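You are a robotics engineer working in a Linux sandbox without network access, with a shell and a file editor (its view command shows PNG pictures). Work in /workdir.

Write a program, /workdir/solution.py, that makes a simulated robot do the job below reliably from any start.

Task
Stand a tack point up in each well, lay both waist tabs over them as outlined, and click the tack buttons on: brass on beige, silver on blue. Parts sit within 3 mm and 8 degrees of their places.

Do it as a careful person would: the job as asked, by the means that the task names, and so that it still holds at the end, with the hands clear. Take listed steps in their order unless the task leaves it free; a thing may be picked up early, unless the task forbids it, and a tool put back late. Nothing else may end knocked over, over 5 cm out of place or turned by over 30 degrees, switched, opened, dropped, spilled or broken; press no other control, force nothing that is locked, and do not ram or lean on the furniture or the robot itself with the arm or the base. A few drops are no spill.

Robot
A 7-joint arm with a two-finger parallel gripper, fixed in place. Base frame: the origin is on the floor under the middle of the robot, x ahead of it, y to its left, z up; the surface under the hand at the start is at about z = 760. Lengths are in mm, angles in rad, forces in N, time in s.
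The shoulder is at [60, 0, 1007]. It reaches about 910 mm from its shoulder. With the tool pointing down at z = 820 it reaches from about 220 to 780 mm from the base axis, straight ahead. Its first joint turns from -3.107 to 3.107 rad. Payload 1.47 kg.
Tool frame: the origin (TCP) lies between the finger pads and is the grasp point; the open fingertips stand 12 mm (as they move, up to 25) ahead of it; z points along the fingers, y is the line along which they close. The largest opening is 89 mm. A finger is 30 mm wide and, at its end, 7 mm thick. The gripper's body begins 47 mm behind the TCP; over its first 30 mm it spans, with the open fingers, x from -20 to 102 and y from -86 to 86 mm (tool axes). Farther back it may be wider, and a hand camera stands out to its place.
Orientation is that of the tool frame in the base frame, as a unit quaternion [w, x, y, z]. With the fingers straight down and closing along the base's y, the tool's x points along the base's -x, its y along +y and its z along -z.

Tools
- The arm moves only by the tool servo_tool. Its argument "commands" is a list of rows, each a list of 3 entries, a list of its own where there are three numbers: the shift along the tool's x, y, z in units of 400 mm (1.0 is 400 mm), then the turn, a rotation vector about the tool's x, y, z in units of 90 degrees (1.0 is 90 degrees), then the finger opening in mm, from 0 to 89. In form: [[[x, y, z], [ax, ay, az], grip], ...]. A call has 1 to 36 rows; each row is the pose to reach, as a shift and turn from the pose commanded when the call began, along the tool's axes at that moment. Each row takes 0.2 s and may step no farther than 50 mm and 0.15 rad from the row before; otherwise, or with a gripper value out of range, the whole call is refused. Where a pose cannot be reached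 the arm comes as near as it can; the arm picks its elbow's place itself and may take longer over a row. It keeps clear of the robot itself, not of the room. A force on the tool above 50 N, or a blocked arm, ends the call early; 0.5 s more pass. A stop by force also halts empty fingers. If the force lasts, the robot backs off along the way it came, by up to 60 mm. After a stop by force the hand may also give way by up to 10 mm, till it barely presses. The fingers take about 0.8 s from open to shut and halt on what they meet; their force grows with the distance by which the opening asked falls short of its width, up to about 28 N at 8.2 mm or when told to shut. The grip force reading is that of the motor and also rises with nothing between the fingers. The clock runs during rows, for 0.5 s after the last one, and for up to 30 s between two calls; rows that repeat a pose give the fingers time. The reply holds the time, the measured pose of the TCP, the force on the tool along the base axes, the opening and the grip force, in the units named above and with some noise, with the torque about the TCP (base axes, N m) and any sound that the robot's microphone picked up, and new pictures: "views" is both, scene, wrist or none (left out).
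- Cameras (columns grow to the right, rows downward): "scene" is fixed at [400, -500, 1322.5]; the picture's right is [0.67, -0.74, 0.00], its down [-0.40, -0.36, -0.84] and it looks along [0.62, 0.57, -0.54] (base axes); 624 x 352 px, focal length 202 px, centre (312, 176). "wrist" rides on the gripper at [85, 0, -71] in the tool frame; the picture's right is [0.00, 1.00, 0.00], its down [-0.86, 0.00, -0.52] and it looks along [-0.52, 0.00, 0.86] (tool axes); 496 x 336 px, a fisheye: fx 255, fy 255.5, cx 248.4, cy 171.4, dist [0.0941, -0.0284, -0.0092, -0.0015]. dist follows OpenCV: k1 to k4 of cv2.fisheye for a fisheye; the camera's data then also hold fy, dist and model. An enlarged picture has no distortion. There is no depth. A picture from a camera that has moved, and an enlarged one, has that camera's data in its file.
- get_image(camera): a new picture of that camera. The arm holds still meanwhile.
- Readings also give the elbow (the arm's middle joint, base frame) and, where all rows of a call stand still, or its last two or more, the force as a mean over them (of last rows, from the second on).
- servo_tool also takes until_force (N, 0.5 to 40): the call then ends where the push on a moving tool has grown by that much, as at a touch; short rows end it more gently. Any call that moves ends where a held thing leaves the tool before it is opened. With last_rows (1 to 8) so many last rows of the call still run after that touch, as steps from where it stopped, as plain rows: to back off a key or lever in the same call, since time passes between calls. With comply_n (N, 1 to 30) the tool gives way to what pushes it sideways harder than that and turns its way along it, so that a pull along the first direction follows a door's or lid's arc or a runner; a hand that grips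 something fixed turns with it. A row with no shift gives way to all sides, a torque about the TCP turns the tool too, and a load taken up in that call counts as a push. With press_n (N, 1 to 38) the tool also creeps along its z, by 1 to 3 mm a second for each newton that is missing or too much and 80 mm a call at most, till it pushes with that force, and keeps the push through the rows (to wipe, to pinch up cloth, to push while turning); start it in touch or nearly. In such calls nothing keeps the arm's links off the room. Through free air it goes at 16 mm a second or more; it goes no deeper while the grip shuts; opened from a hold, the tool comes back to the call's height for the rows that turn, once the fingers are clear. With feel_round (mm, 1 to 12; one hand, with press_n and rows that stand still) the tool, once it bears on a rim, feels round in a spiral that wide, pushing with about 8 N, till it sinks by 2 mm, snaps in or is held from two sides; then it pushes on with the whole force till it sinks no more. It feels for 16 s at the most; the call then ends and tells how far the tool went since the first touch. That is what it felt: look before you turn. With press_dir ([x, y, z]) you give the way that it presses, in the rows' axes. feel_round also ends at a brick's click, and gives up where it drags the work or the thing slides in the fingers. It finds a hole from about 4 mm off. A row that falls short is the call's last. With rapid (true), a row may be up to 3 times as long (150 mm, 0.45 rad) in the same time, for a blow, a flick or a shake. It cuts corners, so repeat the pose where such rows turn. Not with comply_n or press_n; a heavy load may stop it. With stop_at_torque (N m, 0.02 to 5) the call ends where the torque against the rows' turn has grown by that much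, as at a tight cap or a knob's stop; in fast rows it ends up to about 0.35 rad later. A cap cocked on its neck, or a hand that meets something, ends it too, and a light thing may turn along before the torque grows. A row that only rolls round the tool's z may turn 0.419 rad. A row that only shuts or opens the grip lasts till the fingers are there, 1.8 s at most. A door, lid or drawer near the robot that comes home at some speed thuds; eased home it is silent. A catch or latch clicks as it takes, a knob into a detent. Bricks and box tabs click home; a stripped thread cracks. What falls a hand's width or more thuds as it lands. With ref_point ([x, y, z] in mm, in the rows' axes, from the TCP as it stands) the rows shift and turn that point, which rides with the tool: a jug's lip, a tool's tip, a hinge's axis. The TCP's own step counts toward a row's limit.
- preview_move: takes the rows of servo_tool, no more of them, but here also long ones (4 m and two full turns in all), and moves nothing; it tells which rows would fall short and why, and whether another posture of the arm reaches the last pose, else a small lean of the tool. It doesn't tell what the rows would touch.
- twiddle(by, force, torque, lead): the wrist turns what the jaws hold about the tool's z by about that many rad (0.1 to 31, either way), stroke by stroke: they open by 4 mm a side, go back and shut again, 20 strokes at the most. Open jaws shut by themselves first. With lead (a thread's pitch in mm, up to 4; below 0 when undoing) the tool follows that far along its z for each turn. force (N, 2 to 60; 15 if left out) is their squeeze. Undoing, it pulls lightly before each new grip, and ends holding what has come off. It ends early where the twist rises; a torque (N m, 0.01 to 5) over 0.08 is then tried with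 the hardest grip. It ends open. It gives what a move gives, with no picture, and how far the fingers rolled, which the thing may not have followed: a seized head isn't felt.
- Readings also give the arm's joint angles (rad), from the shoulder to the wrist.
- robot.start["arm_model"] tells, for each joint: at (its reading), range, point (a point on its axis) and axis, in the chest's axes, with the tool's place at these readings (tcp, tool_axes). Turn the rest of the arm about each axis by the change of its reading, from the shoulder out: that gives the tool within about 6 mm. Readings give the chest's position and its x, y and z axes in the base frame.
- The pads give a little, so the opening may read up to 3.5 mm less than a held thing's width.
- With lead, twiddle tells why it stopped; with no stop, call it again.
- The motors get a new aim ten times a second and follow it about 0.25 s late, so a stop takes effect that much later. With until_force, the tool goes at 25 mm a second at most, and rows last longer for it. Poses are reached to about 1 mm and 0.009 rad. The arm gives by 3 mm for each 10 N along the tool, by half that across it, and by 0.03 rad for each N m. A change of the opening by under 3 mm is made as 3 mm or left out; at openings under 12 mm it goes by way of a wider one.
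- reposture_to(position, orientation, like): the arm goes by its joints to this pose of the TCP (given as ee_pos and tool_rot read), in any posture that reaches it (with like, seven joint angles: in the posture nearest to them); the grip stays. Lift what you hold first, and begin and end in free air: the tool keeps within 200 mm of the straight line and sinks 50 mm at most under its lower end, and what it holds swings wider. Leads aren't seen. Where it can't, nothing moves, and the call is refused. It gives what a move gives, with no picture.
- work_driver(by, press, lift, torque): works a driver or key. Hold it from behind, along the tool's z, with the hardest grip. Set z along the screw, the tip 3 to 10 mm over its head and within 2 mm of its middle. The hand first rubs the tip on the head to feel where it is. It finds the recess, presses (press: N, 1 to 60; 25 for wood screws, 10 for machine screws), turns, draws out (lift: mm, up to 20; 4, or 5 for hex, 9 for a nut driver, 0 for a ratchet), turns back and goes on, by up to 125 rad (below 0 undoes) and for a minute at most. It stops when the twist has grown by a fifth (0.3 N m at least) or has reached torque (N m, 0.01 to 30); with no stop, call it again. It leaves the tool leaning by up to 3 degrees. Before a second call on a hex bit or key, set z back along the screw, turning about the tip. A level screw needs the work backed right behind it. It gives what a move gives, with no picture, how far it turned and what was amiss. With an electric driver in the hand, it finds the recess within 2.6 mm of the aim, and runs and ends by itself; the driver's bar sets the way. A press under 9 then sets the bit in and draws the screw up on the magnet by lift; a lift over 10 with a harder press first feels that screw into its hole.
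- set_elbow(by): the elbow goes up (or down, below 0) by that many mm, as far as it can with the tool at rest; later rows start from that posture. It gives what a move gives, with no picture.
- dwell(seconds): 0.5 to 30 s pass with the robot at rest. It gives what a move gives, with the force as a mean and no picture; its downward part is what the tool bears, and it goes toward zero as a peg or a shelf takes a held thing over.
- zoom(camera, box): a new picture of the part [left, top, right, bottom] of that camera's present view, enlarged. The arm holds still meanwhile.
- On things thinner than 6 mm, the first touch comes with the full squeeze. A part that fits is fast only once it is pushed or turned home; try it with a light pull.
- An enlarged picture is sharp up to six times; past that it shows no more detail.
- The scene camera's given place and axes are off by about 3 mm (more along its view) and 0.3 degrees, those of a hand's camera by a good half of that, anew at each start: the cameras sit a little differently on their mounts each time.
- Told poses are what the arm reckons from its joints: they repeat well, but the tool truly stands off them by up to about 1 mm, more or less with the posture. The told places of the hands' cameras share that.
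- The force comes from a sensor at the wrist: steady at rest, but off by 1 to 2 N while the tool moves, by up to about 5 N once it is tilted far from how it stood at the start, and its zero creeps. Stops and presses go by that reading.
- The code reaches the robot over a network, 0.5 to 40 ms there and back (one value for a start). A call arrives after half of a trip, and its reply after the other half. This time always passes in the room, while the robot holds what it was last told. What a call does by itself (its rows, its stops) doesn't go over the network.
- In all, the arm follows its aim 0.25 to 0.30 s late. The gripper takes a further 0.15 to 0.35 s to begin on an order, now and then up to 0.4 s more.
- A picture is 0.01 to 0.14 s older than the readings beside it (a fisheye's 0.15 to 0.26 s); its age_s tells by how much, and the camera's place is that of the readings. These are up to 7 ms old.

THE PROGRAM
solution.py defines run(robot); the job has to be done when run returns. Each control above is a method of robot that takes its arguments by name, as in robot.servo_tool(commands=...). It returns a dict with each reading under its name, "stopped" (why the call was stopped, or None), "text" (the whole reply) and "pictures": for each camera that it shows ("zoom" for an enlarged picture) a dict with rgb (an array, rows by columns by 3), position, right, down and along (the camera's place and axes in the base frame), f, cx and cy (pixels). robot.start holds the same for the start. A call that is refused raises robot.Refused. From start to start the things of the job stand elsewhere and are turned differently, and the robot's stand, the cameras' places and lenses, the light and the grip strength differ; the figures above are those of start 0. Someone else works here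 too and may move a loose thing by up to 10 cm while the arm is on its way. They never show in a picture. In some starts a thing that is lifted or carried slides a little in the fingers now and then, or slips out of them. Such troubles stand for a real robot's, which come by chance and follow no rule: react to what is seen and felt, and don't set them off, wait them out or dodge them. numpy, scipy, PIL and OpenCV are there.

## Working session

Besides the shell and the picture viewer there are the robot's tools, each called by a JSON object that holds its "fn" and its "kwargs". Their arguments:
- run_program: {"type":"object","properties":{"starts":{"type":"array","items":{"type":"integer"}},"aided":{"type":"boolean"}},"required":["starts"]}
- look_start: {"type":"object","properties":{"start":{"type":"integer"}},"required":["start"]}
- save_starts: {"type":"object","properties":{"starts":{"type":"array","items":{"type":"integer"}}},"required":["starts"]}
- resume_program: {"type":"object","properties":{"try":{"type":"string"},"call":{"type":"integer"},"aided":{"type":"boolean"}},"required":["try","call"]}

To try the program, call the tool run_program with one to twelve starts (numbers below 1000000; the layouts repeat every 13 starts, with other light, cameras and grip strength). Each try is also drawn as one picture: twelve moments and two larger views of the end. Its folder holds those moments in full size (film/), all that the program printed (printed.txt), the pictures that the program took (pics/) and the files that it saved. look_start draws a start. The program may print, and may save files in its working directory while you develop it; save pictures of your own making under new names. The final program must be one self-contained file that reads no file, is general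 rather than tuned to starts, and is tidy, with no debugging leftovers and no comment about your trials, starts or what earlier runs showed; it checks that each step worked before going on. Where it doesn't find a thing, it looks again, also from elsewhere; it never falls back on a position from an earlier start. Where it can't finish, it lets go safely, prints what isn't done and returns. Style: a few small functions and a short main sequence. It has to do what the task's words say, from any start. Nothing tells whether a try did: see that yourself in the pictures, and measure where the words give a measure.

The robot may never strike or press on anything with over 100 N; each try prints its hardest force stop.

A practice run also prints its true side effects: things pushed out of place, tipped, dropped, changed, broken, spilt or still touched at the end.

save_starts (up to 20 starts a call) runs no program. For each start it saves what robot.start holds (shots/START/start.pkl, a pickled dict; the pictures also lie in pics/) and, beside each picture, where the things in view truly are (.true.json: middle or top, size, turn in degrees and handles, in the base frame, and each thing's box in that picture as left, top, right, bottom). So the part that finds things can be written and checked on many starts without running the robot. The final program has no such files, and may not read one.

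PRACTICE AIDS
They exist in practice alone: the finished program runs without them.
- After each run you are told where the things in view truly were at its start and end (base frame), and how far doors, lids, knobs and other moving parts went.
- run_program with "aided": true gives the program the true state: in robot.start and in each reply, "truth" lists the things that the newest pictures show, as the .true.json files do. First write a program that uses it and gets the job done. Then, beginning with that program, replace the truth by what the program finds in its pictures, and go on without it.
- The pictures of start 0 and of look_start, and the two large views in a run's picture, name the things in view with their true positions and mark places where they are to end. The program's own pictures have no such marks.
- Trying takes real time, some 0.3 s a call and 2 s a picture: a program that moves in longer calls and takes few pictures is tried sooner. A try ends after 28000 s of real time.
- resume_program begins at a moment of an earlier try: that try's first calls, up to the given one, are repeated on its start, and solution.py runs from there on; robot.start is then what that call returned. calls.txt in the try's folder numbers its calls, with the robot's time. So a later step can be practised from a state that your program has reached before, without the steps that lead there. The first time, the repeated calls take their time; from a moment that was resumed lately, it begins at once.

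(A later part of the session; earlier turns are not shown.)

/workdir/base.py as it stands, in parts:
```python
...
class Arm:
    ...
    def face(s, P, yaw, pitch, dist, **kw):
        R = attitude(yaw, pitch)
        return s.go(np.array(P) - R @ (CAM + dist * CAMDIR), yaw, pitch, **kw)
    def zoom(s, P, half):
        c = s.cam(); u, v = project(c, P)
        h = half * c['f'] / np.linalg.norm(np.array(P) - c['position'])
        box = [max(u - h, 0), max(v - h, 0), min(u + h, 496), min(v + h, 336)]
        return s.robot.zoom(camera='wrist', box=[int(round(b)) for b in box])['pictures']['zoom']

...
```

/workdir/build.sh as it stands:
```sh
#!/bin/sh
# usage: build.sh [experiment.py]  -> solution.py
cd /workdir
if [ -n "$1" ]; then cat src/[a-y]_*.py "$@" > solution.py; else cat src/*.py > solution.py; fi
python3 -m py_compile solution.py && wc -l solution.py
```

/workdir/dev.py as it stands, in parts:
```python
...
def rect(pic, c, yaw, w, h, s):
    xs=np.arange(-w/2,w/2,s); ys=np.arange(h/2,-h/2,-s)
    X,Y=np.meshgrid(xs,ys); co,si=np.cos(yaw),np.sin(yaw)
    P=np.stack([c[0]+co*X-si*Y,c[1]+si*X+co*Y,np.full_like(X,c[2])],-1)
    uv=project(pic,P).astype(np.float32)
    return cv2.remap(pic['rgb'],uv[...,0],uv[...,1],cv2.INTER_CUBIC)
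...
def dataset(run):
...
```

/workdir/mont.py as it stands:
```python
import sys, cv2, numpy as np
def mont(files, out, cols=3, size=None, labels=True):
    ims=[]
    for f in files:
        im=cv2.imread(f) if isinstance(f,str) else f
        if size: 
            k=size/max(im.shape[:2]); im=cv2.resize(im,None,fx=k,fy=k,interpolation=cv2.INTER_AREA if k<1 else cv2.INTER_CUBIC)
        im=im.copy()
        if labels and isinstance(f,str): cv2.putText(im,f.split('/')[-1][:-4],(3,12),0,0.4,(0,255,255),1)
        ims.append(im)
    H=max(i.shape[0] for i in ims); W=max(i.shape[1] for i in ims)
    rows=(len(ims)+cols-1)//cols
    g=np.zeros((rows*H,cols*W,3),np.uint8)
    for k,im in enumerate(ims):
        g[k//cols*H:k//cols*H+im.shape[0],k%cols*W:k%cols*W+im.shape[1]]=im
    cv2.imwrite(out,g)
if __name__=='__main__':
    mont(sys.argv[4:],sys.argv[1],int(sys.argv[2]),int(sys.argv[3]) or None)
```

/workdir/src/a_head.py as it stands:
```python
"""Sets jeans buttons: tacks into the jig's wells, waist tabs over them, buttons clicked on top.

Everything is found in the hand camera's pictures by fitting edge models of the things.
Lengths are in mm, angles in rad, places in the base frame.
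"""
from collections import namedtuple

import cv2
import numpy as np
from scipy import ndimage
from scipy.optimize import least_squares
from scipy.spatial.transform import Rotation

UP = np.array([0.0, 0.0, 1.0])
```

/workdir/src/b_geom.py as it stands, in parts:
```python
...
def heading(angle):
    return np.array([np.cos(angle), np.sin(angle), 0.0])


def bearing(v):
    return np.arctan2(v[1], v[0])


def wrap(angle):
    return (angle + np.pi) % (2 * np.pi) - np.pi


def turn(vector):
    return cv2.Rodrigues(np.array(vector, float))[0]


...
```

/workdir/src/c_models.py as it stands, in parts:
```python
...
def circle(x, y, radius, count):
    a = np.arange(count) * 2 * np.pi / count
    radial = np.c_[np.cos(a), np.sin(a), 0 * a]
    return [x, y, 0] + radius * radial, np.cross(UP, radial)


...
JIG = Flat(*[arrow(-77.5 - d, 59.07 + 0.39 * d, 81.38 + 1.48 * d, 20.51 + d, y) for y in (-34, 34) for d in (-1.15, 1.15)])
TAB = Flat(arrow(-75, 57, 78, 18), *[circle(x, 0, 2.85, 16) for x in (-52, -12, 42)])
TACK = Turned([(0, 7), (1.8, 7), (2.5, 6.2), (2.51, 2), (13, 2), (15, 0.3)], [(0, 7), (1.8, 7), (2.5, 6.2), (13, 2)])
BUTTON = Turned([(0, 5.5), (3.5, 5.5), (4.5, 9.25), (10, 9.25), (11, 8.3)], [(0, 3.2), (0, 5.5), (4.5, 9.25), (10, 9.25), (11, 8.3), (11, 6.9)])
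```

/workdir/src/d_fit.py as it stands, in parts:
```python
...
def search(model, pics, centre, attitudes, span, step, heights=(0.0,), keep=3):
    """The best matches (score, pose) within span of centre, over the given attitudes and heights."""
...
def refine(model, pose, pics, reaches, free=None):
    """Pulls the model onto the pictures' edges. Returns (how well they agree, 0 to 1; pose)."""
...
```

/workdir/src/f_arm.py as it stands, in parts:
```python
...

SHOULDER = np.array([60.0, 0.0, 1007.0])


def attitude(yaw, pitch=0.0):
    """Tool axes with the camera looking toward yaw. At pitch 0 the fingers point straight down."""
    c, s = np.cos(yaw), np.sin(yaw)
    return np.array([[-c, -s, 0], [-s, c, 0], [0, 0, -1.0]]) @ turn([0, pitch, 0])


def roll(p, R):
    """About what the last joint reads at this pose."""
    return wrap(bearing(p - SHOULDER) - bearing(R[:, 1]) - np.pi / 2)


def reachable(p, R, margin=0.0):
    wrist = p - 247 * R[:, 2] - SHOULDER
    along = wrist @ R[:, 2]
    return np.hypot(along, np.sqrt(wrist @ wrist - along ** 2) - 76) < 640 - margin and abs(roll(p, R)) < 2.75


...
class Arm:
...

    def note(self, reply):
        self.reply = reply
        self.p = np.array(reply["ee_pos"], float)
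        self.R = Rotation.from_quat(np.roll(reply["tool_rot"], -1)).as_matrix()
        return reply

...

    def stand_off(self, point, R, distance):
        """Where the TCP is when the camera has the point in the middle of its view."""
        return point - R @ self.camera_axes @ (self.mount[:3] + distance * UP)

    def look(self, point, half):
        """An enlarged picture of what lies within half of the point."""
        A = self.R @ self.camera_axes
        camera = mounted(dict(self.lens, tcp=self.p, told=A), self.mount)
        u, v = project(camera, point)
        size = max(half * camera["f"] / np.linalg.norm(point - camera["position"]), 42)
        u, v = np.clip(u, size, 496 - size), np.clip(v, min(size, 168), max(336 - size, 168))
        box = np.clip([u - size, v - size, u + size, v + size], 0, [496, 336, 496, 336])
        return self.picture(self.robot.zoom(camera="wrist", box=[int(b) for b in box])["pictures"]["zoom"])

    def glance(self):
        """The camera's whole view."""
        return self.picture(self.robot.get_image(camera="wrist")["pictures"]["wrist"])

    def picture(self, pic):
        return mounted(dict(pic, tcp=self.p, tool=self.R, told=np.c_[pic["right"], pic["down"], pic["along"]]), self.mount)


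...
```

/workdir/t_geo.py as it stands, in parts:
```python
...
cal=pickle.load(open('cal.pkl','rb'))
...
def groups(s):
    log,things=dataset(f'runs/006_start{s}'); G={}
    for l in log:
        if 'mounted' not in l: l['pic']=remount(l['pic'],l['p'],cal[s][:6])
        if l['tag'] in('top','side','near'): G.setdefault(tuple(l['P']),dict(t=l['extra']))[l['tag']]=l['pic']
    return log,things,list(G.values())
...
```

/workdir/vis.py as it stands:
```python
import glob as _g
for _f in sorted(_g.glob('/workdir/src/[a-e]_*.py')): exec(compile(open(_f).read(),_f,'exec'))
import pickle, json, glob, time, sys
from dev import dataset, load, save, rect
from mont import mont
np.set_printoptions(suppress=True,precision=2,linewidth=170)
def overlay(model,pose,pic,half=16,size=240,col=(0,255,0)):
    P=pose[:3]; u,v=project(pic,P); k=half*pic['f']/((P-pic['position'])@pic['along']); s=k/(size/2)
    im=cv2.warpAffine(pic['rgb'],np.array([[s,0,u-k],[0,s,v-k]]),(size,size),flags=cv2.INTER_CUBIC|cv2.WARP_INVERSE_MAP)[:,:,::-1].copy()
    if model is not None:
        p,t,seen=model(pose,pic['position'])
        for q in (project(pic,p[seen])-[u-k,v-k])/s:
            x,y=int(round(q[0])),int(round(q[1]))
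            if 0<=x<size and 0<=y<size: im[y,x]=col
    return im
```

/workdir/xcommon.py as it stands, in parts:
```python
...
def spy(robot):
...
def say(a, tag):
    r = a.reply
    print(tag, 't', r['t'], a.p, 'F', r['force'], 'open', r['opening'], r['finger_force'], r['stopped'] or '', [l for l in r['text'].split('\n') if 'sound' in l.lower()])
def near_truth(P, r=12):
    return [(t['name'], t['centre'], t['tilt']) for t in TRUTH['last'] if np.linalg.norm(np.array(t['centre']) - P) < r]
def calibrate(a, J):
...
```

View /workdir/v/a.png

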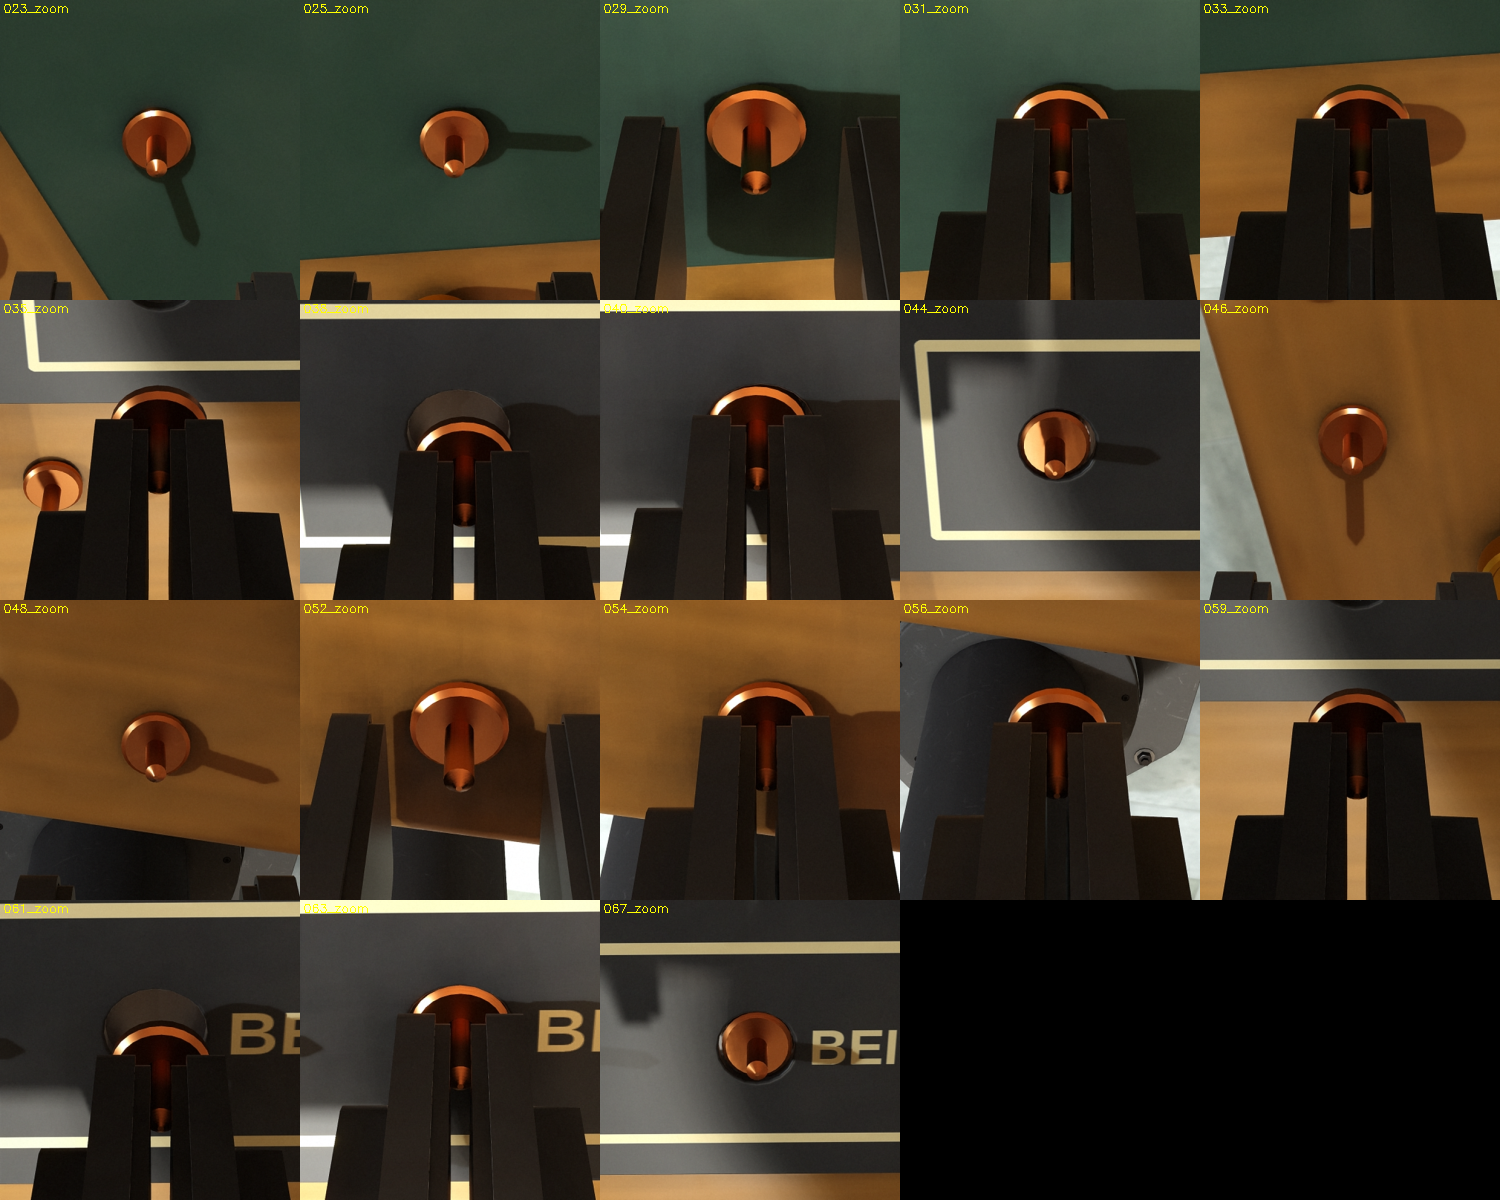

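```bash
cd /workdir; python3 - <<'E'
s=open('src/f_arm.py').read()
a=s.index('    def note(self, reply):'); b=s.index('    def stand_off(')
s=s[:a]+'''    def note(self, reply, aim=None):
        """Takes in a reply; aim is the pose that was commanded, kept as long as the tool is really there."""
        self.reply = reply
        self.p = np.array(reply["ee_pos"], float)
        self.R = Rotation.from_quat(np.roll(reply["tool_rot"], -1)).as_matrix()
        self.arrived = aim is not None and not reply["stopped"] and np.linalg.norm(aim[0] - self.p) < 3 and np.abs(aim[1] - self.R).max() < 0.025
        self.aim = aim if self.arrived else (self.p, self.R)
        return self.arrived

    def move(self, p=None, R=None, grip=None, step=40.0, hold=2, **options):
        """Goes straight to a pose and tells whether it got there."""
        here, axes = self.aim
        p, R = here if p is None else p, axes if R is None else R
        self.grip = self.grip if grip is None else float(grip)
        shift, swing = (p - here) @ axes, Rotation.from_matrix(axes.T @ R).as_rotvec()
        count = int(np.clip(np.ceil(max(np.linalg.norm(shift) / step, np.linalg.norm(swing) / 0.12)), 1, 36 - hold))
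        shares = np.minimum(np.arange(1, count + hold + 1) / count, 1)
        rows = [[list(s * shift / 400), list(s * swing / (np.pi / 2)), self.grip] for s in shares]
        return self.note(self.robot.servo_tool(commands=rows, **options), (p, R))

    def travel(self, p, R):
        """Goes through free air to a pose, ending with the elbow up."""
        like = [bearing(p - SHOULDER), 0.4, 0.0, 1.7, 0.0, 1.2, roll(p, R)]
        quaternion = np.roll(Rotation.from_matrix(R).as_quat(), 1)
        return self.note(self.robot.reposture_to(position=list(p), orientation=list(quaternion), like=like), (p, R))

'''+s[b:]
open('src/f_arm.py','w').write(s)
E
cat > exp6.py <<'E'
def best_yaw(P, yaws):
    return min(yaws, key=lambda y: abs(roll(P, attitude(y))))
def run(robot):
    spy(robot); a = Arm(robot); T = robot.start['truth']
    jig = calibrate(a, np.r_[[t for t in T if t['name'] == 'button jig'][0]['centre'][:2], 773]); jig[2] = 773
    JR = turn(jig[3] * UP); a.move(grip=22)
    def find(M, t):
        P = np.array(t['centre']); yaw = bearing(P - SHOULDER) + np.pi; pics = []
        for dy in (1.2, 0):
            R = attitude(yaw + dy); a.travel(P + 85 * UP, R); pics.append(a.look(P, 20))
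        sc, pose = search(M, pics, P, [(0, 0)], 6, 0.3, heights=(-1, 0, 1))[0]
        return refine(M, pose, pics, (1, 0.7, 0.4), free=[0, 1, 2])[1], R
    tacks = [t for t in T if t['name'] == 'copper tack' and t['tilt'] == 0]
    for t, (wx, wy) in zip(tacks, [(-52, -34), (-12, -34), (42, -34)]):
        pose, R = find(TACK, t)
        G = np.r_[pose[:2], t['foot_top_z'][0] + 5.5 + 24.5] - 10 * R[:, 0]
        a.move(G + 15 * UP); a.move(G, until_force=4); a.move(grip=0)
        held = (pose[:3] - a.p) @ a.R; a.move(G + 60 * UP)
        W = jig[:3] + JR @ [wx, wy, -3 + 7.5]
        R = attitude(best_yaw(W, [jig[3] + np.pi / 2, jig[3] - np.pi / 2])); held[1] = 0; G = W - R @ held
        a.travel(G + 50 * UP, R); a.move(G + 7 * UP, R); print('err', a.p - G)
        a.move(G - 3 * UP, R, step=1, until_force=3); print('in', a.p - G)
        a.move(grip=22); a.move(G + 60 * UP); a.look(W, 20); print(W, near_truth(W))
    t = [t for t in T if t['name'] == 'beige waist tab'][0]; P = np.r_[t['centre'][:2], 776]; ty = np.radians(t['yaw'])
    flip = min((0, np.pi), key=lambda f: max(abs(roll(P, attitude(ty + f))), abs(roll(jig[:3], attitude(jig[3] + f)))))
    R = attitude(ty + flip); a.move(grip=52); a.travel(P + 120 * UP, R); pic = a.look(P, 100)
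    sc, pose = search(TAB, [pic], P, [(ty + d, 0, 0) for d in np.radians(np.arange(-3, 3.1, 1))], 8, 0.6)[0]
    q, pose = refine(TAB, pose, [pic], (1.5, 1, 0.6), free=[0, 1, 3]); print('tab', sc, q, pose)
    R = attitude(pose[3] + flip); G = pose[:3] + heading(pose[3]) * -3.5 + UP * (-4 - 1.5 + 24.0)
    a.move(G + 20 * UP, R); a.move(G, until_force=4); say(a, 'down'); a.move(grip=28); say(a, 'shut')
    held = (pose[:3] - a.p) @ a.R; a.move(G + 60 * UP); say(a, 'lift'); pic = a.look(a.p + a.R @ held, 100)
    q, p2 = refine(TAB, np.r_[a.p + a.R @ held, pose[3], 0, 0], [pic], (2, 1.5, 1, 0.6)); print('in hand', q, (p2[:3] - a.p) @ a.R, held, np.degrees(p2[3:] - pose[3:]))
    W = jig[:3] + JR @ [0, -34, 4]; R = attitude(jig[3] + flip); held[1] = 0; G = W - R @ held
    a.travel(G + 50 * UP, R); a.look(W, 100); a.move(G + 15 * UP); print('err', a.p - G)
    a.move(G - 1 * UP, step=1, until_force=3); say(a, 'on'); print(a.p - G); a.look(W, 100)
    a.move(grip=48); a.move(G + 80 * UP); a.look(W, 100); print(W, near_truth(W, 6))
    a.move(grip=34)
    buttons = [t for t in T if t['name'] == 'brass tack button']
    for k, (t, wx) in enumerate(zip(buttons, (-52, -12, 42))):
        pose, R = find(BUTTON, t)
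        G = np.r_[pose[:2], t['foot_top_z'][0] + 3.5 + 25] - (0, 8, 4)[k] * R[:, 0]
        a.move(G + 15 * UP); a.move(G, until_force=4); a.move(grip=0); say(a, 'shut')
        pose[2] = t['foot_top_z'][0] + 5.5
        held = (pose[:3] - a.p) @ a.R; a.move(G + 60 * UP); a.look(a.p + a.R @ held, 20)
        W = jig[:3] + JR @ [wx, -34, 4 + 5.5]
        R = attitude(best_yaw(W, [jig[3] + np.pi / 2, jig[3] - np.pi / 2])); held[1] = 0; G = W - R @ held
        a.travel(G + 50 * UP, R); a.move(G + 12 * UP, R); print('err', a.p - G); a.look(W, 20)
        a.move(G - 3 * UP, R, step=1, until_force=3); say(a, 'on'); print(a.p - G); a.look(W, 20); print(W, near_truth(W))
        if k == 0:
            a.move(G - 12 * UP, R, step=1, until_force=38); say(a, 'press'); print(a.p - G, a.reply['text']); a.look(W, 20)
        a.move(grip=30); a.move(G + 40 * UP); a.look(W, 20); print(near_truth(W))
        if k:
            G = W + (5.5 + 24.3) * UP
            a.move(G + 12 * UP, R, grip=0); a.move(G - 3 * UP, R, step=1, until_force=2); print('touch', a.p - G)
            for _ in range(8):
                a.move(a.aim[0] - 1.5 * UP, step=1); say(a, 'p'); print(a.p - G, a.reply.get('sound'))
            a.move(G + 40 * UP, grip=34); a.look(W, 20); print(near_truth(W))
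E
sed -i 's/; print(a.reply\[.t.\], a.p - p, np.array(a.reply\[.joint angles.\]), roll(p, R))//' xcommon.py
./build.sh xcommon.py exp6.py
```

```text
426 solution.py
```

{"fn": "run_program", "kwargs": {"starts": [0], "aided": true}}

```text
start 0: the program ran to its end; ended at 200 s after 148 calls; force stops 0; side effects: none; picture: runs/008_start0/film.png
truly, at the start (base frame, mm): button jig middle [365.0, 531.0, 766.0], turned -45.0 degrees; beige waist tab middle [260.0, 611.0, 774.0], turned 50.0 degrees; copper tack middle [438.0, 318.0, 773.0], turned -125.0 degrees; copper tack middle [312.0, 360.0, 767.0], turned -88.0 degrees; copper tack middle [568.0, 301.0, 767.0], turned -33.0 degrees; blue waist tab middle [205.0, 658.0, 774.0], turned 50.0 degrees; copper tack middle [489.0, 235.0, 767.0], turned -47.0 degrees; copper tack middle [243.0, 519.0, 767.0], turned -32.0 degrees; copper tack middle [531.0, 550.0, 767.0], turned -83.0 degrees; brass tack button middle [360.0, 355.0, 765.0], turned -33.0 degrees; brass tack button middle [525.0, 266.0, 765.0], turned 95.0 degrees; brass tack button middle [397.0, 288.0, 765.0], turned 72.0 degrees; silver tack button middle [276.0, 403.0, 765.0], turned -72.0 degrees; silver tack button middle [185.0, 508.0, 765.0], turned 15.0 degrees; silver tack button middle [339.0, 422.0, 765.0], turned 0.0 degrees; green button board middle [485.0, 365.0, 763.0], turned -45.0 degrees
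truly, at the end (base frame, mm): button jig middle [365.0, 531.0, 766.0], turned -45.0 degrees; beige waist tab middle [342.0, 505.0, 775.0], turned -46.0 degrees; blue waist tab middle [205.0, 658.0, 774.0], turned 50.0 degrees; copper tack middle [489.0, 235.0, 767.0], turned -47.0 degrees; copper tack middle [243.0, 519.0, 767.0], turned -32.0 degrees; copper tack middle [531.0, 550.0, 767.0], turned -83.0 degrees; brass tack button middle [304.0, 545.0, 783.0], turned -34.0 degrees; brass tack button middle [332.0, 516.0, 784.0], turned 114.0 degrees; brass tack button middle [370.0, 477.0, 783.0], turned 76.0 degrees; silver tack button middle [276.0, 403.0, 765.0], turned -72.0 degrees; silver tack button middle [185.0, 508.0, 765.0], turned 15.0 degrees; silver tack button middle [339.0, 422.0, 765.0], turned 0.0 degrees; green button board middle [484.0, 366.0, 763.0], turned -46.0 degrees; denim patch middle [421.0, 658.0, 763.0], its own corners [[368.0, 643.0, 761.0], [432.0, 615.0, 761.0], [471.0, 672.0, 761.0], [409.0, 701.0, 761.0]], 100% lying open; tab rest middle [230.0, 632.0, 766.0], turned -40.0 degrees; twill facing strip middle [527.0, 636.0, 763.0], its own corners [[428.0, 594.0, 761.0], [466.0, 552.0, 761.0], [621.0, 681.0, 766.0], [583.0, 723.0, 761.0]], 100% lying open
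long as the tool got []
[0.41 0.57 6.04]
[332.21 516.12 782.5 ] [('copper tack', [333.0, 516.0, 777.0], 0), ('brass tack button', [333.0, 517.0, 788.0], 0)]
[('copper tack', [333.0, 516.0, 777.0], 0), ('brass tack button', [332.0, 516.0, 784.0], 0)]
touch [-0.41 -0.12  1.4 ]
p t 152.4 [331.9 516.1 813.5] F [-0.2, 0.1, 2.3] open 0.0 21.9  []
[-0.31 -0.02  1.2 ] None
p t 153.8 [332.5 516.4 813.1] F [-0.7, -0.3, 5.2] open 0.0 22.0  []
[0.29 0.28 0.8 ] None
p t 155.1 [332.4 516.6 813. ] F [-0.7, -0.3, 6.7] open 0.0 22.2  []
[0.19 0.48 0.7 ] None
p t 156.4 [332.  517.  812.8] F [-0.9, -1.1, 8.1] open 0.0 21.4  []
[-0.21  0.88  0.5 ] None
p t 157.8 [332.1 517.2 812.7] F [-2.1, -2.2, 11.2] open 0.0 22.0  []
[-0.11  1.08  0.4 ] None
p t 159.1 [332.  517.5 812.6] F [-2.6, -3.0, 12.9] open 0.0 22.1  []
[-0.21  1.38  0.3 ] None
p t 160.5 [331.9 517.8 812.5] F [-2.5, -3.7, 15.6] open 0.0 21.9  []
[-0.31  1.68  0.2 ] None
p t 161.8 [332.1 517.9 812.5] F [-4.0, -4.7, 17.6] open 0.0 21.8  []
[-0.11  1.78  0.2 ] None
[('copper tack', [332.0, 516.0, 777.0], 0), ('brass tack button', [332.0, 516.0, 784.0], 0)]
shut t 172.3 [394.1 284.8 788.5] F [0.2, 0.2, 0.6] open 18.3 27.4  []
err [ 0.13  0.05 11.61]
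on t 181.0 [366.8 475.1 806.9] F [0.1, 0.1, 1.1] open 18.3 27.9 stopped in row 14: the force on the tool changed by as much as was asked; the commanded pose now lies on the row's line, as far along as the tool got []
[0.13 0.75 1.41]
[369.58 477.14 782.5 ] [('copper tack', [370.0, 477.0, 777.0], 0), ('brass tack button', [370.0, 478.0, 784.0], 0)]
[('copper tack', [370.0, 477.0, 777.0], 0), ('brass tack button', [370.0, 478.0, 784.0], 0)]
touch [-0.38 -0.14  1.3 ]
p t 189.4 [370.2 476.8 813.3] F [0.0, 0.0, 3.5] open 0.0 21.4  []
[ 0.62 -0.34  1.  ] None
p t 190.8 [370.2 476.8 813.1] F [0.3, 0.1, 4.8] open 0.0 22.3  []
[ 0.62 -0.34  0.8 ] None
p t 192.1 [370.4 477.1 813. ] F [0.1, -0.2, 6.1] open 0.0 21.7  []
[ 0.82 -0.04  0.7 ] None
p t 193.4 [370.6 477.6 812.8] F [-0.4, -1.0, 7.8] open 0.0 22.2  []
[1.02 0.46 0.5 ] None
p t 194.8 [370.4 477.9 812.6] F [-0.8, -1.6, 11.0] open 0.0 22.5  []
[0.82 0.76 0.3 ] None
p t 196.1 [370.5 477.9 812.5] F [-1.6, -2.0, 12.8] open 0.0 22.1  []
[0.92 0.76 0.2 ] None
p t 197.5 [370.1 477.7 811.8] F [-2.7, -3.4, 15.4] open 0.0 21.7  []
[ 0.52  0.56 -0.5 ] None
p t 198.8 [370.1 477.8 811.8] F [-3.9, -5.1, 17.1] open 0.0 22.1  []
[ 0.52  0.66 -0.5 ] None
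[('copper tack', [370.0, 477.0, 777.0], 0), ('brass tack button', [370.0, 477.0, 783.0], 0)]
```

```bash
cd /workdir; head -62 runs/008_start0/printed.txt | cut -c1-250; ls runs/008_start0/pics/*zoom.png | wc -l; python3 mont.py v/a.png 6 260 $(ls runs/008_start0/pics/*zoom.png | tail -n 25 | head -24)
```

```text
up t 1.8 [ 434.1  236.  1130. ] F [0.1, -0.2, 0.1] open 88.7 0.0  []
wide t 5.4 [ 347.3  501.5 1128.6] F [0.2, -0.3, -0.3] open 88.7 0.0  []
[0.922, -0.061, 0.124, 1.859, 0.016, 0.805, -0.012]
cal [ 0.83  1.33 -1.28] [-0.44 -0.45  0.59] [365.05 530.99 773.06   5.48] 0.17069456138133574
err [-0.41 -0.36  6.86]
in [-0.41  0.14  0.96]
[304.52 544.99 777.5 ] [('copper tack', [304.0, 544.0, 778.0], 0)]
err [-0.12 -0.53  6.85]
in [-0.02 -0.13 -0.05]
[332.21 516.12 777.5 ] [('copper tack', [332.0, 515.0, 778.0], 0)]
err [ 0.12 -0.04  7.21]
in [ 0.32  0.36 -2.19]
[369.58 477.14 777.5 ] [('copper tack', [370.0, 477.0, 778.0], 0)]
tab 0.9633934497833252 0.7253969381345055 [258.14 610.74 776.     0.85   0.     0.  ]
down t 86.0 [256.2 607.7 794.8] F [-0.1, 0.2, 0.1] open 52.1 0.0  []
shut t 88.3 [256.2 607.8 794.8] F [0.1, 0.1, 0.0] open 36.0 27.5  []
lift t 89.6 [255.8 608.1 855.1] F [0.2, -0.1, -0.2] open 36.0 27.9  []
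in hand 0.40930948575484 [ 2.35 -0.17 20.81] [ 3.52 -0.55 18.79] [ 0.23 -0.38  0.93]
err [-0.28 -0.2  15.11]
on t 96.8 [338.4 510.  797.5] F [-0.1, 0.2, 0.3] open 36.0 27.7 stopped in row 16: the force on the tool changed by as much as was asked; the commanded pose now lies on the row's line, as far along as the tool got []
[ 0.32 -0.    1.71]
[340.51 507.46 777.  ] [('beige waist tab', [342.0, 506.0, 775.0], 0)]
shut t 112.2 [360.4 355.6 791.4] F [0.5, -0.5, 1.7] open 18.9 28.3  []
err [-0.45 -0.   11.8 ]
on t 118.6 [305.  546.2 813.7] F [-0.2, -0.2, 0.4] open 18.9 27.2 stopped in row 10: the force on the tool changed by as much as was asked; the commanded pose now lies on the row's line, as far along as the tool got []
[-0.05  0.7   5.3 ]
[304.52 544.99 782.5 ] [('copper tack', [304.0, 545.0, 777.0], 1), ('brass tack button', [305.0, 545.0, 788.0], 0)]
press t 123.2 [305.6 546.5 806.6] F [-2.1, -4.6, 16.1] open 18.3 27.8  []
[ 0.55  1.   -1.8 ] t: 123.2
ee_pos: [305.6, 546.5, 806.6]
tool_rot: [-0.003, 0.928, 0.371, 0.003]
force: [-2.1, -4.6, 16.1]
mean force: [-2.19, -4.76, 16.22]
torque: [-0.14, 0.05, -0.04]
opening: 18.3
finger_force: 27.8
joint angles: [0.986, 0.621, 0.194, 1.667, -0.148, 0.86, 0.478]
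elbow: [169.0, 183.1, 1214.9]
joints allow a turn about the tool's z of: [3.142, -4.014]
chest position: [-0.4, -0.4, 1006.9]
chest axes: [[1.0, 0.0, 0.0002], [0.0, 1.0, 0.0004], [-0.0002, -0.0004, 1.0]]
heard: snap
[('brass tack button', [304.0, 545.0, 783.0], 0)]
shut t 136.0 [519.  261.7 788.5] F [0.1, -0.1, 0.1] open 18.3 28.5  []
err [ 0.01  0.17 12.74]
on t 143.8 [327.  511.3 811.5] F [0.0, -0.2, 0.6] open 18.3 27.6 stopped in row 9: the force on the tool changed by as much as was asked; the commanded pose now lies on the row's line, as far along as the tool got []
[0.41 0.57 6.04]
[332.21 516.12 782.5 ] [('copper tack', [333.0, 516.0, 777.0], 0), ('brass tack button', [333.0, 517.0, 788.0], 0)]
[('copper tack', [333.0, 516.0, 777.0], 0), ('brass tack button', [332.0, 516.0, 784.0], 0)]
touch [-0.41 -0.12  1.4 ]
p t 152.4 [331.9 516.1 813.5] F [-0.2, 0.1, 2.3] open 0.0 21.9  []
[-0.31 -0.02  1.2 ] None
p t 153.8 [332.5 516.4 813.1] F [-0.7, -0.3, 5.2] open 0.0 22.0  []
[0.29 0.28 0.8 ] None
p t 155.1 [332.4 516.6 813. ] F [-0.7, -0.3, 6.7] open 0.0 22.2  []
[0.19 0.48 0.7 ] None
p t 156.4 [332.  517.  812.8] F [-0.9, -1.1, 8.1] open 0.0 21.4  []
[-0.21  0.88  0.5 ] None
p t 157.8 [332.1 517.2 812.7] F [-2.1, -2.2, 11.2] open 0.0 22.0  []
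[-0.11  1.08  0.4 ] None
p t 159.1 [332.  517.5 812.6] F [-2.6, -3.0, 12.9] open 0.0 22.1  []
[-0.21  1.38  0.3 ] None
39
```

View /workdir/v/a.png

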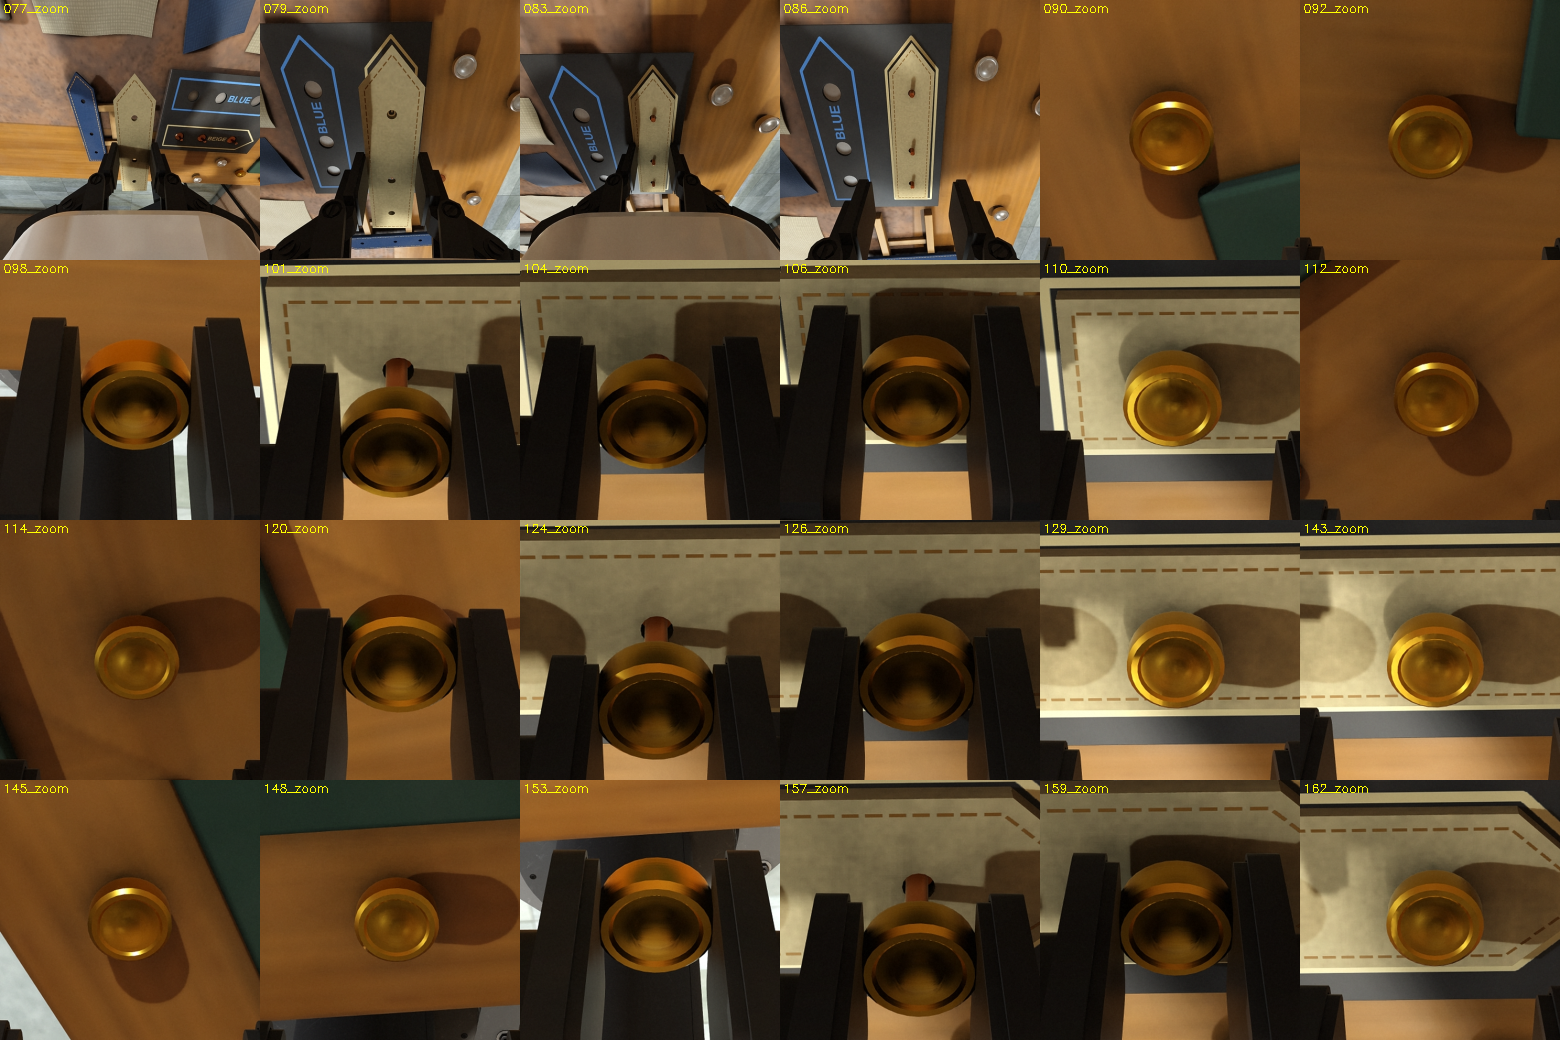

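```bash
cd /workdir
python3 - <<'E'
from t_geo import *
ims=[]
for s in range(13,25):
    log,things,G=groups(s); w=log[0]['pic']; x=cal[s]; J=x[6:9]; az=bearing(J-[60,0,0])
    c=np.r_[J[:2],765]; yaw=az-np.pi/2
    im=rect(w,c,yaw,1000,640,2.0)[:,:,::-1].copy()
    for t in things:
        if 'tack' in t['name']:
            d=(np.array(t['centre'])-c)@turn(yaw*UP)
            cv2.circle(im,(int(250+d[0]/2),int(160-d[1]/2)),8,(0,255,0) if t['tilt']<5 else (0,0,255),1)
    cv2.putText(im,str(s-13),(3,15),0,0.6,(0,255,255),2)
    ims.append(im)
mont(ims,'v/a.png',3)
E
```

```text
(no output)
```

View /workdir/v/a.png

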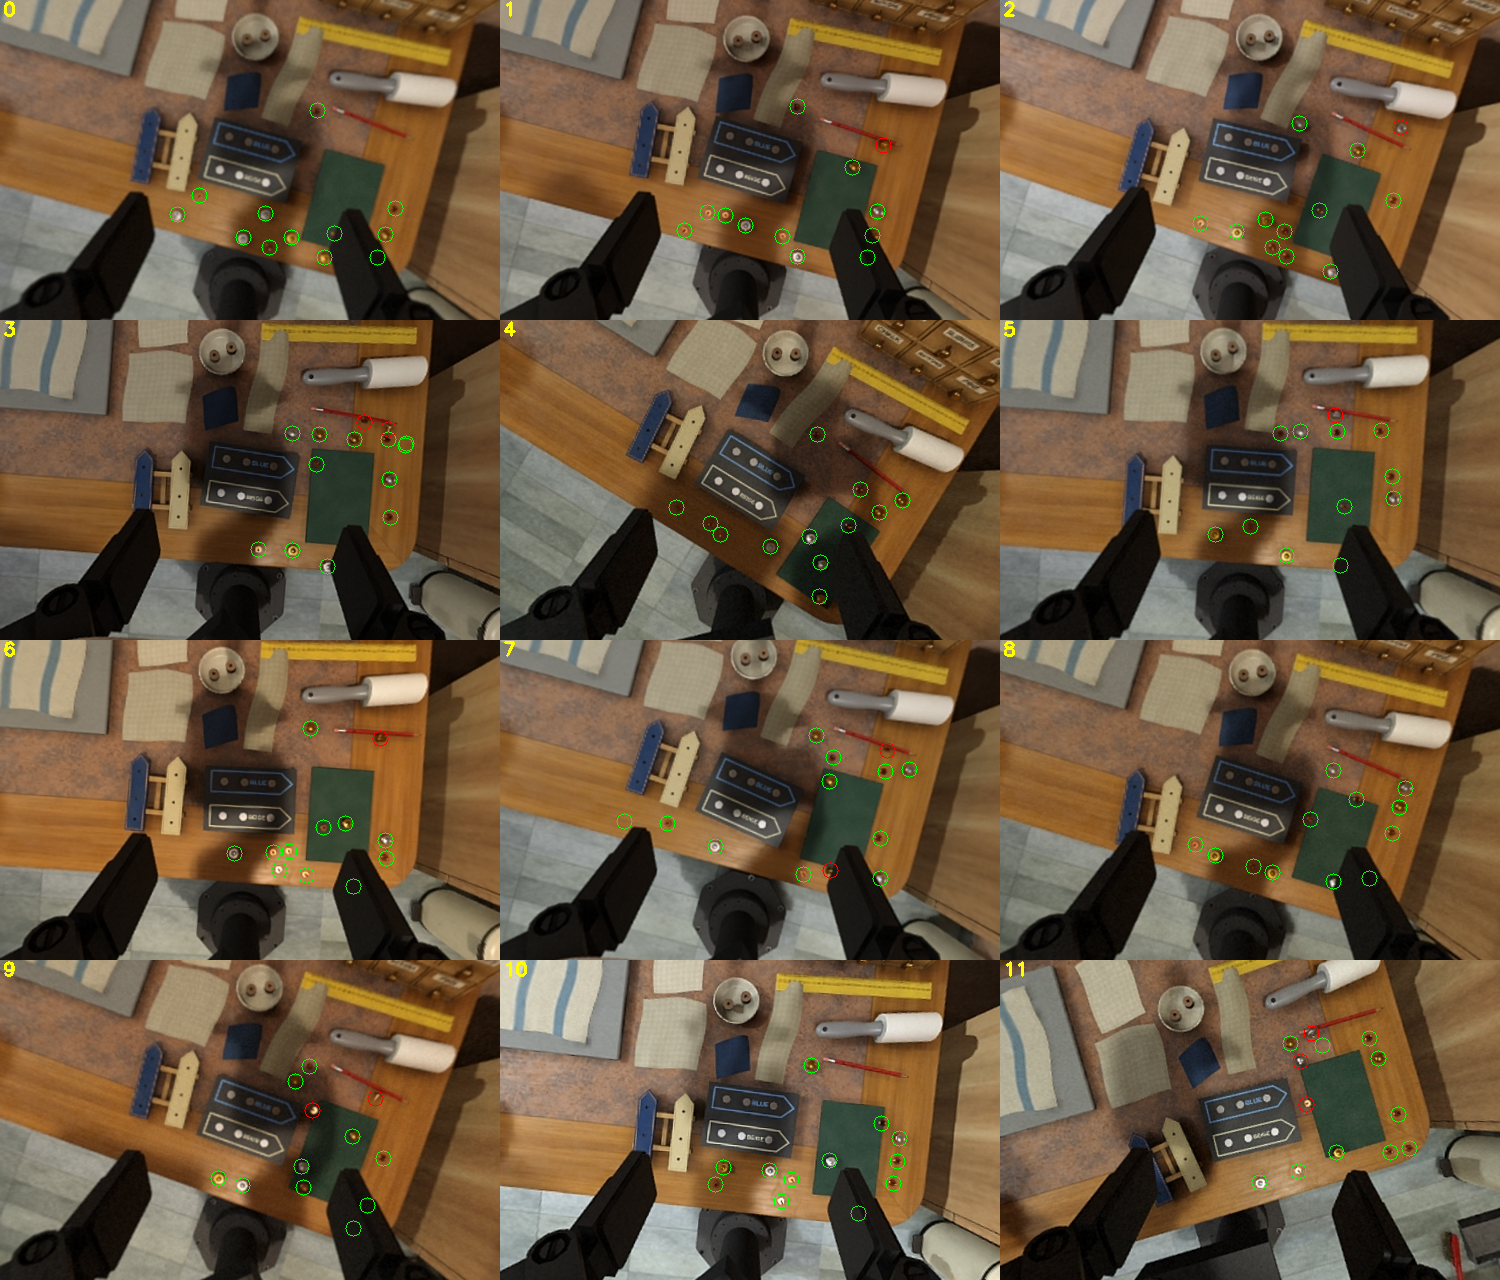

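```bash
cd /workdir; python3 - <<'E'
from vis import *
for s in range(13,25):
    log,things=dataset(f'runs/006_start{s}'); T={t['name']:t for t in things}
    if 'mending basket' not in T: continue
    b=T['mending basket']; J=np.array(T['button jig']['centre'])
    d=min(np.linalg.norm(np.array(t['centre'][:2])-b['centre'][:2]) for t in things if 'tack' in t['name'])
    print(s,b['centre'],b['size'],round(d),round(np.linalg.norm(J[:2]-b['centre'][:2])))
s=open('src/f_arm.py').read()
s=s.replace('''    def stand_off(self, point, R, distance):
        """Where the TCP is when the camera has the point in the middle of its view."""
        return point - R @ self.camera_axes @ (self.mount[:3] + distance * UP)
''','''    def face(self, point, distance, yaw=None, pitch=STRAIGHT_DOWN):
        """Brings the camera to that distance from the point, in the nearest attitude that the arm reaches."""
        inward = bearing(SHOULDER - point)
        swing = 0.0 if yaw is None else wrap(yaw - inward)
        for share, more in sorted(product(np.linspace(1, 0, 9), np.linspace(-0.4, 0.8, 13)), key=lambda c: abs(c[1]) - c[0]):
            R = attitude(inward + share * swing, pitch + more)
            p = point - R @ self.camera_axes @ (self.mount[:3] + distance * UP)
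            if reachable(p, R) and pitch + more > -0.01:
                return self.travel(p, R)
        return False
''')
s=s.replace("SHOULDER = np.array([60.0, 0.0, 1007.0])\n","SHOULDER = np.array([60.0, 0.0, 1007.0])\nSTRAIGHT_DOWN = 0.54  # the pitch at which the camera looks straight down\n")
s=s.replace('''    return np.hypot(along, np.sqrt(wrist @ wrist - along ** 2) - 76) < 640 - margin and abs(roll(p, R)) < 2.75''',
'''    stretch = np.hypot(along, np.sqrt(wrist @ wrist - along ** 2) - 76)
    return stretch < 640 - margin and np.hypot(*wrist[:2]) > 170 and abs(roll(p, R)) < 2.75''')
s=s.replace('''        return self.picture(self.robot.zoom(camera="wrist", box=[int(b) for b in box])["pictures"]["zoom"])''','''        return self.picture(self.robot.zoom(camera="wrist", box=[int(b) for b in box]), "zoom")''')
s=s.replace('''self.picture(self.robot.get_image(camera="wrist")["pictures"]["wrist"])''','''self.picture(self.robot.get_image(camera="wrist"), "wrist")''')
s=s.replace('''    def picture(self, pic):
''','''    def picture(self, reply, name):
        pic = reply["pictures"][name]
        self.note(dict(self.reply, **{key: reply.get(key, self.reply[key]) for key in ("ee_pos", "tool_rot")}), self.aim)
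''')
open('src/f_arm.py','w').write(s)
s=open('src/a_head.py').read().replace("from collections import namedtuple\n","from collections import namedtuple\nfrom itertools import product\n")
open('src/a_head.py','w').write(s)
E
cat > exp7.py <<'E'
def run(robot):
    spy(robot); a = Arm(robot); T = robot.start['truth']
    J = np.r_[[t for t in T if t['name'] == 'button jig'][0]['centre'][:2], 773]; az = bearing(J - SHOULDER)
    a.move(np.r_[a.p[:2], 1130]); a.face(J, 460)
    sc, pose = search(JIG, [a.glance()], J, [(t, 0, 0) for t in np.radians(np.arange(0, 360, 3))], 20, 1.6)[0]
    for psi, pitch, d in [(-180, 25, 330), (-60, 0, 220), (-180, 0, 200), (-300, 0, 220)]:
        a.face(J, d, az + np.radians(psi), np.radians(pitch)); p0 = a.p.copy(); t0 = a.reply['t']
        for k in range(3):
            r = robot.zoom(camera='wrist', box=[120, 40, 376, 296]); pic = a.picture(r, 'zoom')
            sc, p = search(JIG, [pic], pose[:3], [(pose[3] + t, 0, 0) for t in np.radians(np.arange(-3, 3.1, 0.75))], 10, 0.6)[0]
            q, p = refine(JIG, p, [pic], (1.5, 1, 0.6, 0.6), free=[0, 1, 3])
            print(psi, k, r.get('t'), t0, 'ee_pos' in r, a.p - p0, pic['position'] - a.p, round(q, 2), p[:2], np.degrees(p[3]).round(2), pic['age_s'])
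    print(r['text'], r.keys())
E
./build.sh xcommon.py exp7.py
```

```text
13 [866.0, 103.0, 1015.0] [360.0, 250.0, 130.0] 358 659
14 [831.0, 67.0, 1015.0] [360.0, 250.0, 130.0] 379 645
15 [831.0, 138.0, 1015.0] [360.0, 250.0, 130.0] 352 652
16 [902.0, -3.0, 1015.0] [360.0, 250.0, 130.0] 333 641
17 [689.0, 138.0, 1015.0] [360.0, 250.0, 130.0] 363 643
18 [937.0, 32.0, 1015.0] [360.0, 250.0, 130.0] 357 643
19 [937.0, 32.0, 1015.0] [360.0, 250.0, 130.0] 383 640
20 [866.0, 103.0, 1015.0] [360.0, 250.0, 130.0] 354 651
21 [866.0, 174.0, 1015.0] [360.0, 250.0, 130.0] 352 644
22 [795.0, 103.0, 1015.0] [360.0, 250.0, 130.0] 365 643
23 [902.0, -3.0, 1015.0] [360.0, 250.0, 130.0] 361 660
24 [840.0, 535.0, 1015.0] [360.0, 250.0, 130.0] 360 645
394 solution.py
```

{"fn": "run_program", "kwargs": {"starts": [0], "aided": true}}

```text
start 0: the program ran to its end; ended at 17 s after 19 calls; force stops 0; side effects: none; picture: runs/009_start0/film.png
truly, at the start (base frame, mm): button jig middle [365.0, 531.0, 766.0], turned -45.0 degrees; beige waist tab middle [260.0, 611.0, 774.0], turned 50.0 degrees; copper tack middle [438.0, 318.0, 773.0], turned -125.0 degrees; copper tack middle [312.0, 360.0, 767.0], turned -88.0 degrees; copper tack middle [568.0, 301.0, 767.0], turned -33.0 degrees; blue waist tab middle [205.0, 658.0, 774.0], turned 50.0 degrees; copper tack middle [489.0, 235.0, 767.0], turned -47.0 degrees; copper tack middle [243.0, 519.0, 767.0], turned -32.0 degrees; copper tack middle [531.0, 550.0, 767.0], turned -83.0 degrees; brass tack button middle [360.0, 355.0, 765.0], turned -33.0 degrees; brass tack button middle [525.0, 266.0, 765.0], turned 95.0 degrees; brass tack button middle [397.0, 288.0, 765.0], turned 72.0 degrees; silver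 tack button middle [276.0, 403.0, 765.0], turned -72.0 degrees; silver tack button middle [185.0, 508.0, 765.0], turned 15.0 degrees; silver tack button middle [339.0, 422.0, 765.0], turned 0.0 degrees; green button board middle [485.0, 365.0, 763.0], turned -45.0 degrees
truly, at the end (base frame, mm): button jig middle [365.0, 531.0, 766.0], turned -45.0 degrees; beige waist tab middle [260.0, 611.0, 774.0], turned 50.0 degrees; copper tack middle [438.0, 318.0, 773.0], turned -125.0 degrees; copper tack middle [312.0, 360.0, 767.0], turned -88.0 degrees; blue waist tab middle [205.0, 658.0, 774.0], turned 50.0 degrees; copper tack middle [243.0, 519.0, 767.0], turned -32.0 degrees; copper tack middle [531.0, 550.0, 767.0], turned -83.0 degrees; brass tack button middle [360.0, 355.0, 765.0], turned -33.0 degrees; brass tack button middle [397.0, 288.0, 765.0], turned 72.0 degrees; silver tack button middle [276.0, 403.0, 765.0], turned -72.0 degrees; silver tack button middle [185.0, 508.0, 765.0], turned 15.0 degrees; silver tack button middle [339.0, 422.0, 765.0], turned 0.0 degrees; denim patch middle [421.0, 658.0, 763.0], its own corners [[368.0, 643.0, 761.0], [432.0, 615.0, 761.0], [471.0, 672.0, 761.0], [409.0, 701.0, 761.0]], 100% lying open; green button board middle [485.0, 365.0, 763.0], turned -45.0 degrees; tab rest middle [230.0, 632.0, 766.0], turned -40.0 degrees; twill facing strip middle [527.0, 636.0, 763.0], its own corners [[428.0, 594.0, 761.0], [466.0, 552.0, 761.0], [621.0, 681.0, 766.0], [583.0, 723.0, 761.0]], 100% lying open
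-180 0 None 6.5 False [0. 0. 0.] [ 23.63  40.54 100.3 ] 0.6 [366.47 533.46] 314.6 0.186
-180 1 None 6.5 False [0. 0. 0.] [ 23.63  40.56 100.29] 0.53 [364.8  533.22] 314.57 0.186
-180 2 None 6.5 False [0. 0. 0.] [ 23.61  40.54 100.3 ] 0.8 [365.78 533.85] 314.59 0.164
-60 0 None 9.8 False [0. 0. 0.] [-85.61   0.01  70.22] 0.45 [363.01 529.83] 314.59 0.178
-60 1 None 9.8 False [0. 0. 0.] [-85.63  -0.04  70.2 ] 0.56 [363.35 530.5 ] 314.63 0.188
-60 2 None 9.8 False [0. 0. 0.] [-85.62  -0.01  70.21] 0.45 [362.91 529.8 ] 314.49 0.165
-180 0 None 13.2 False [0. 0. 0.] [43.09 73.65 70.57] 0.49 [366.7  532.62] 314.67 0.166
-180 1 None 13.2 False [0. 0. 0.] [43.04 73.67 70.59] 0.48 [366.71 532.62] 314.66 0.177
-180 2 None 13.2 False [0. 0. 0.] [43.01 73.69 70.58] 0.47 [366.75 532.63] 314.63 0.177
-300 0 None 16.5 False [0. 0. 0.] [ 42.35 -74.09  70.55] 0.5 [365.5  529.94] 314.74 0.178
-300 1 None 16.5 False [0. 0. 0.] [ 42.4  -74.08  70.57] 0.5 [365.66 529.91] 314.73 0.165
-300 2 None 16.5 False [0. 0. 0.] [ 42.42 -74.06  70.57] 0.51 [365.69 529.91] 314.72 0.176
1.68 times; it has an f, cx and cy of its own dict_keys(['stopped', 'text', '1.68 times; it has an f, cx and cy of its own', 'truth', 'pictures'])
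```

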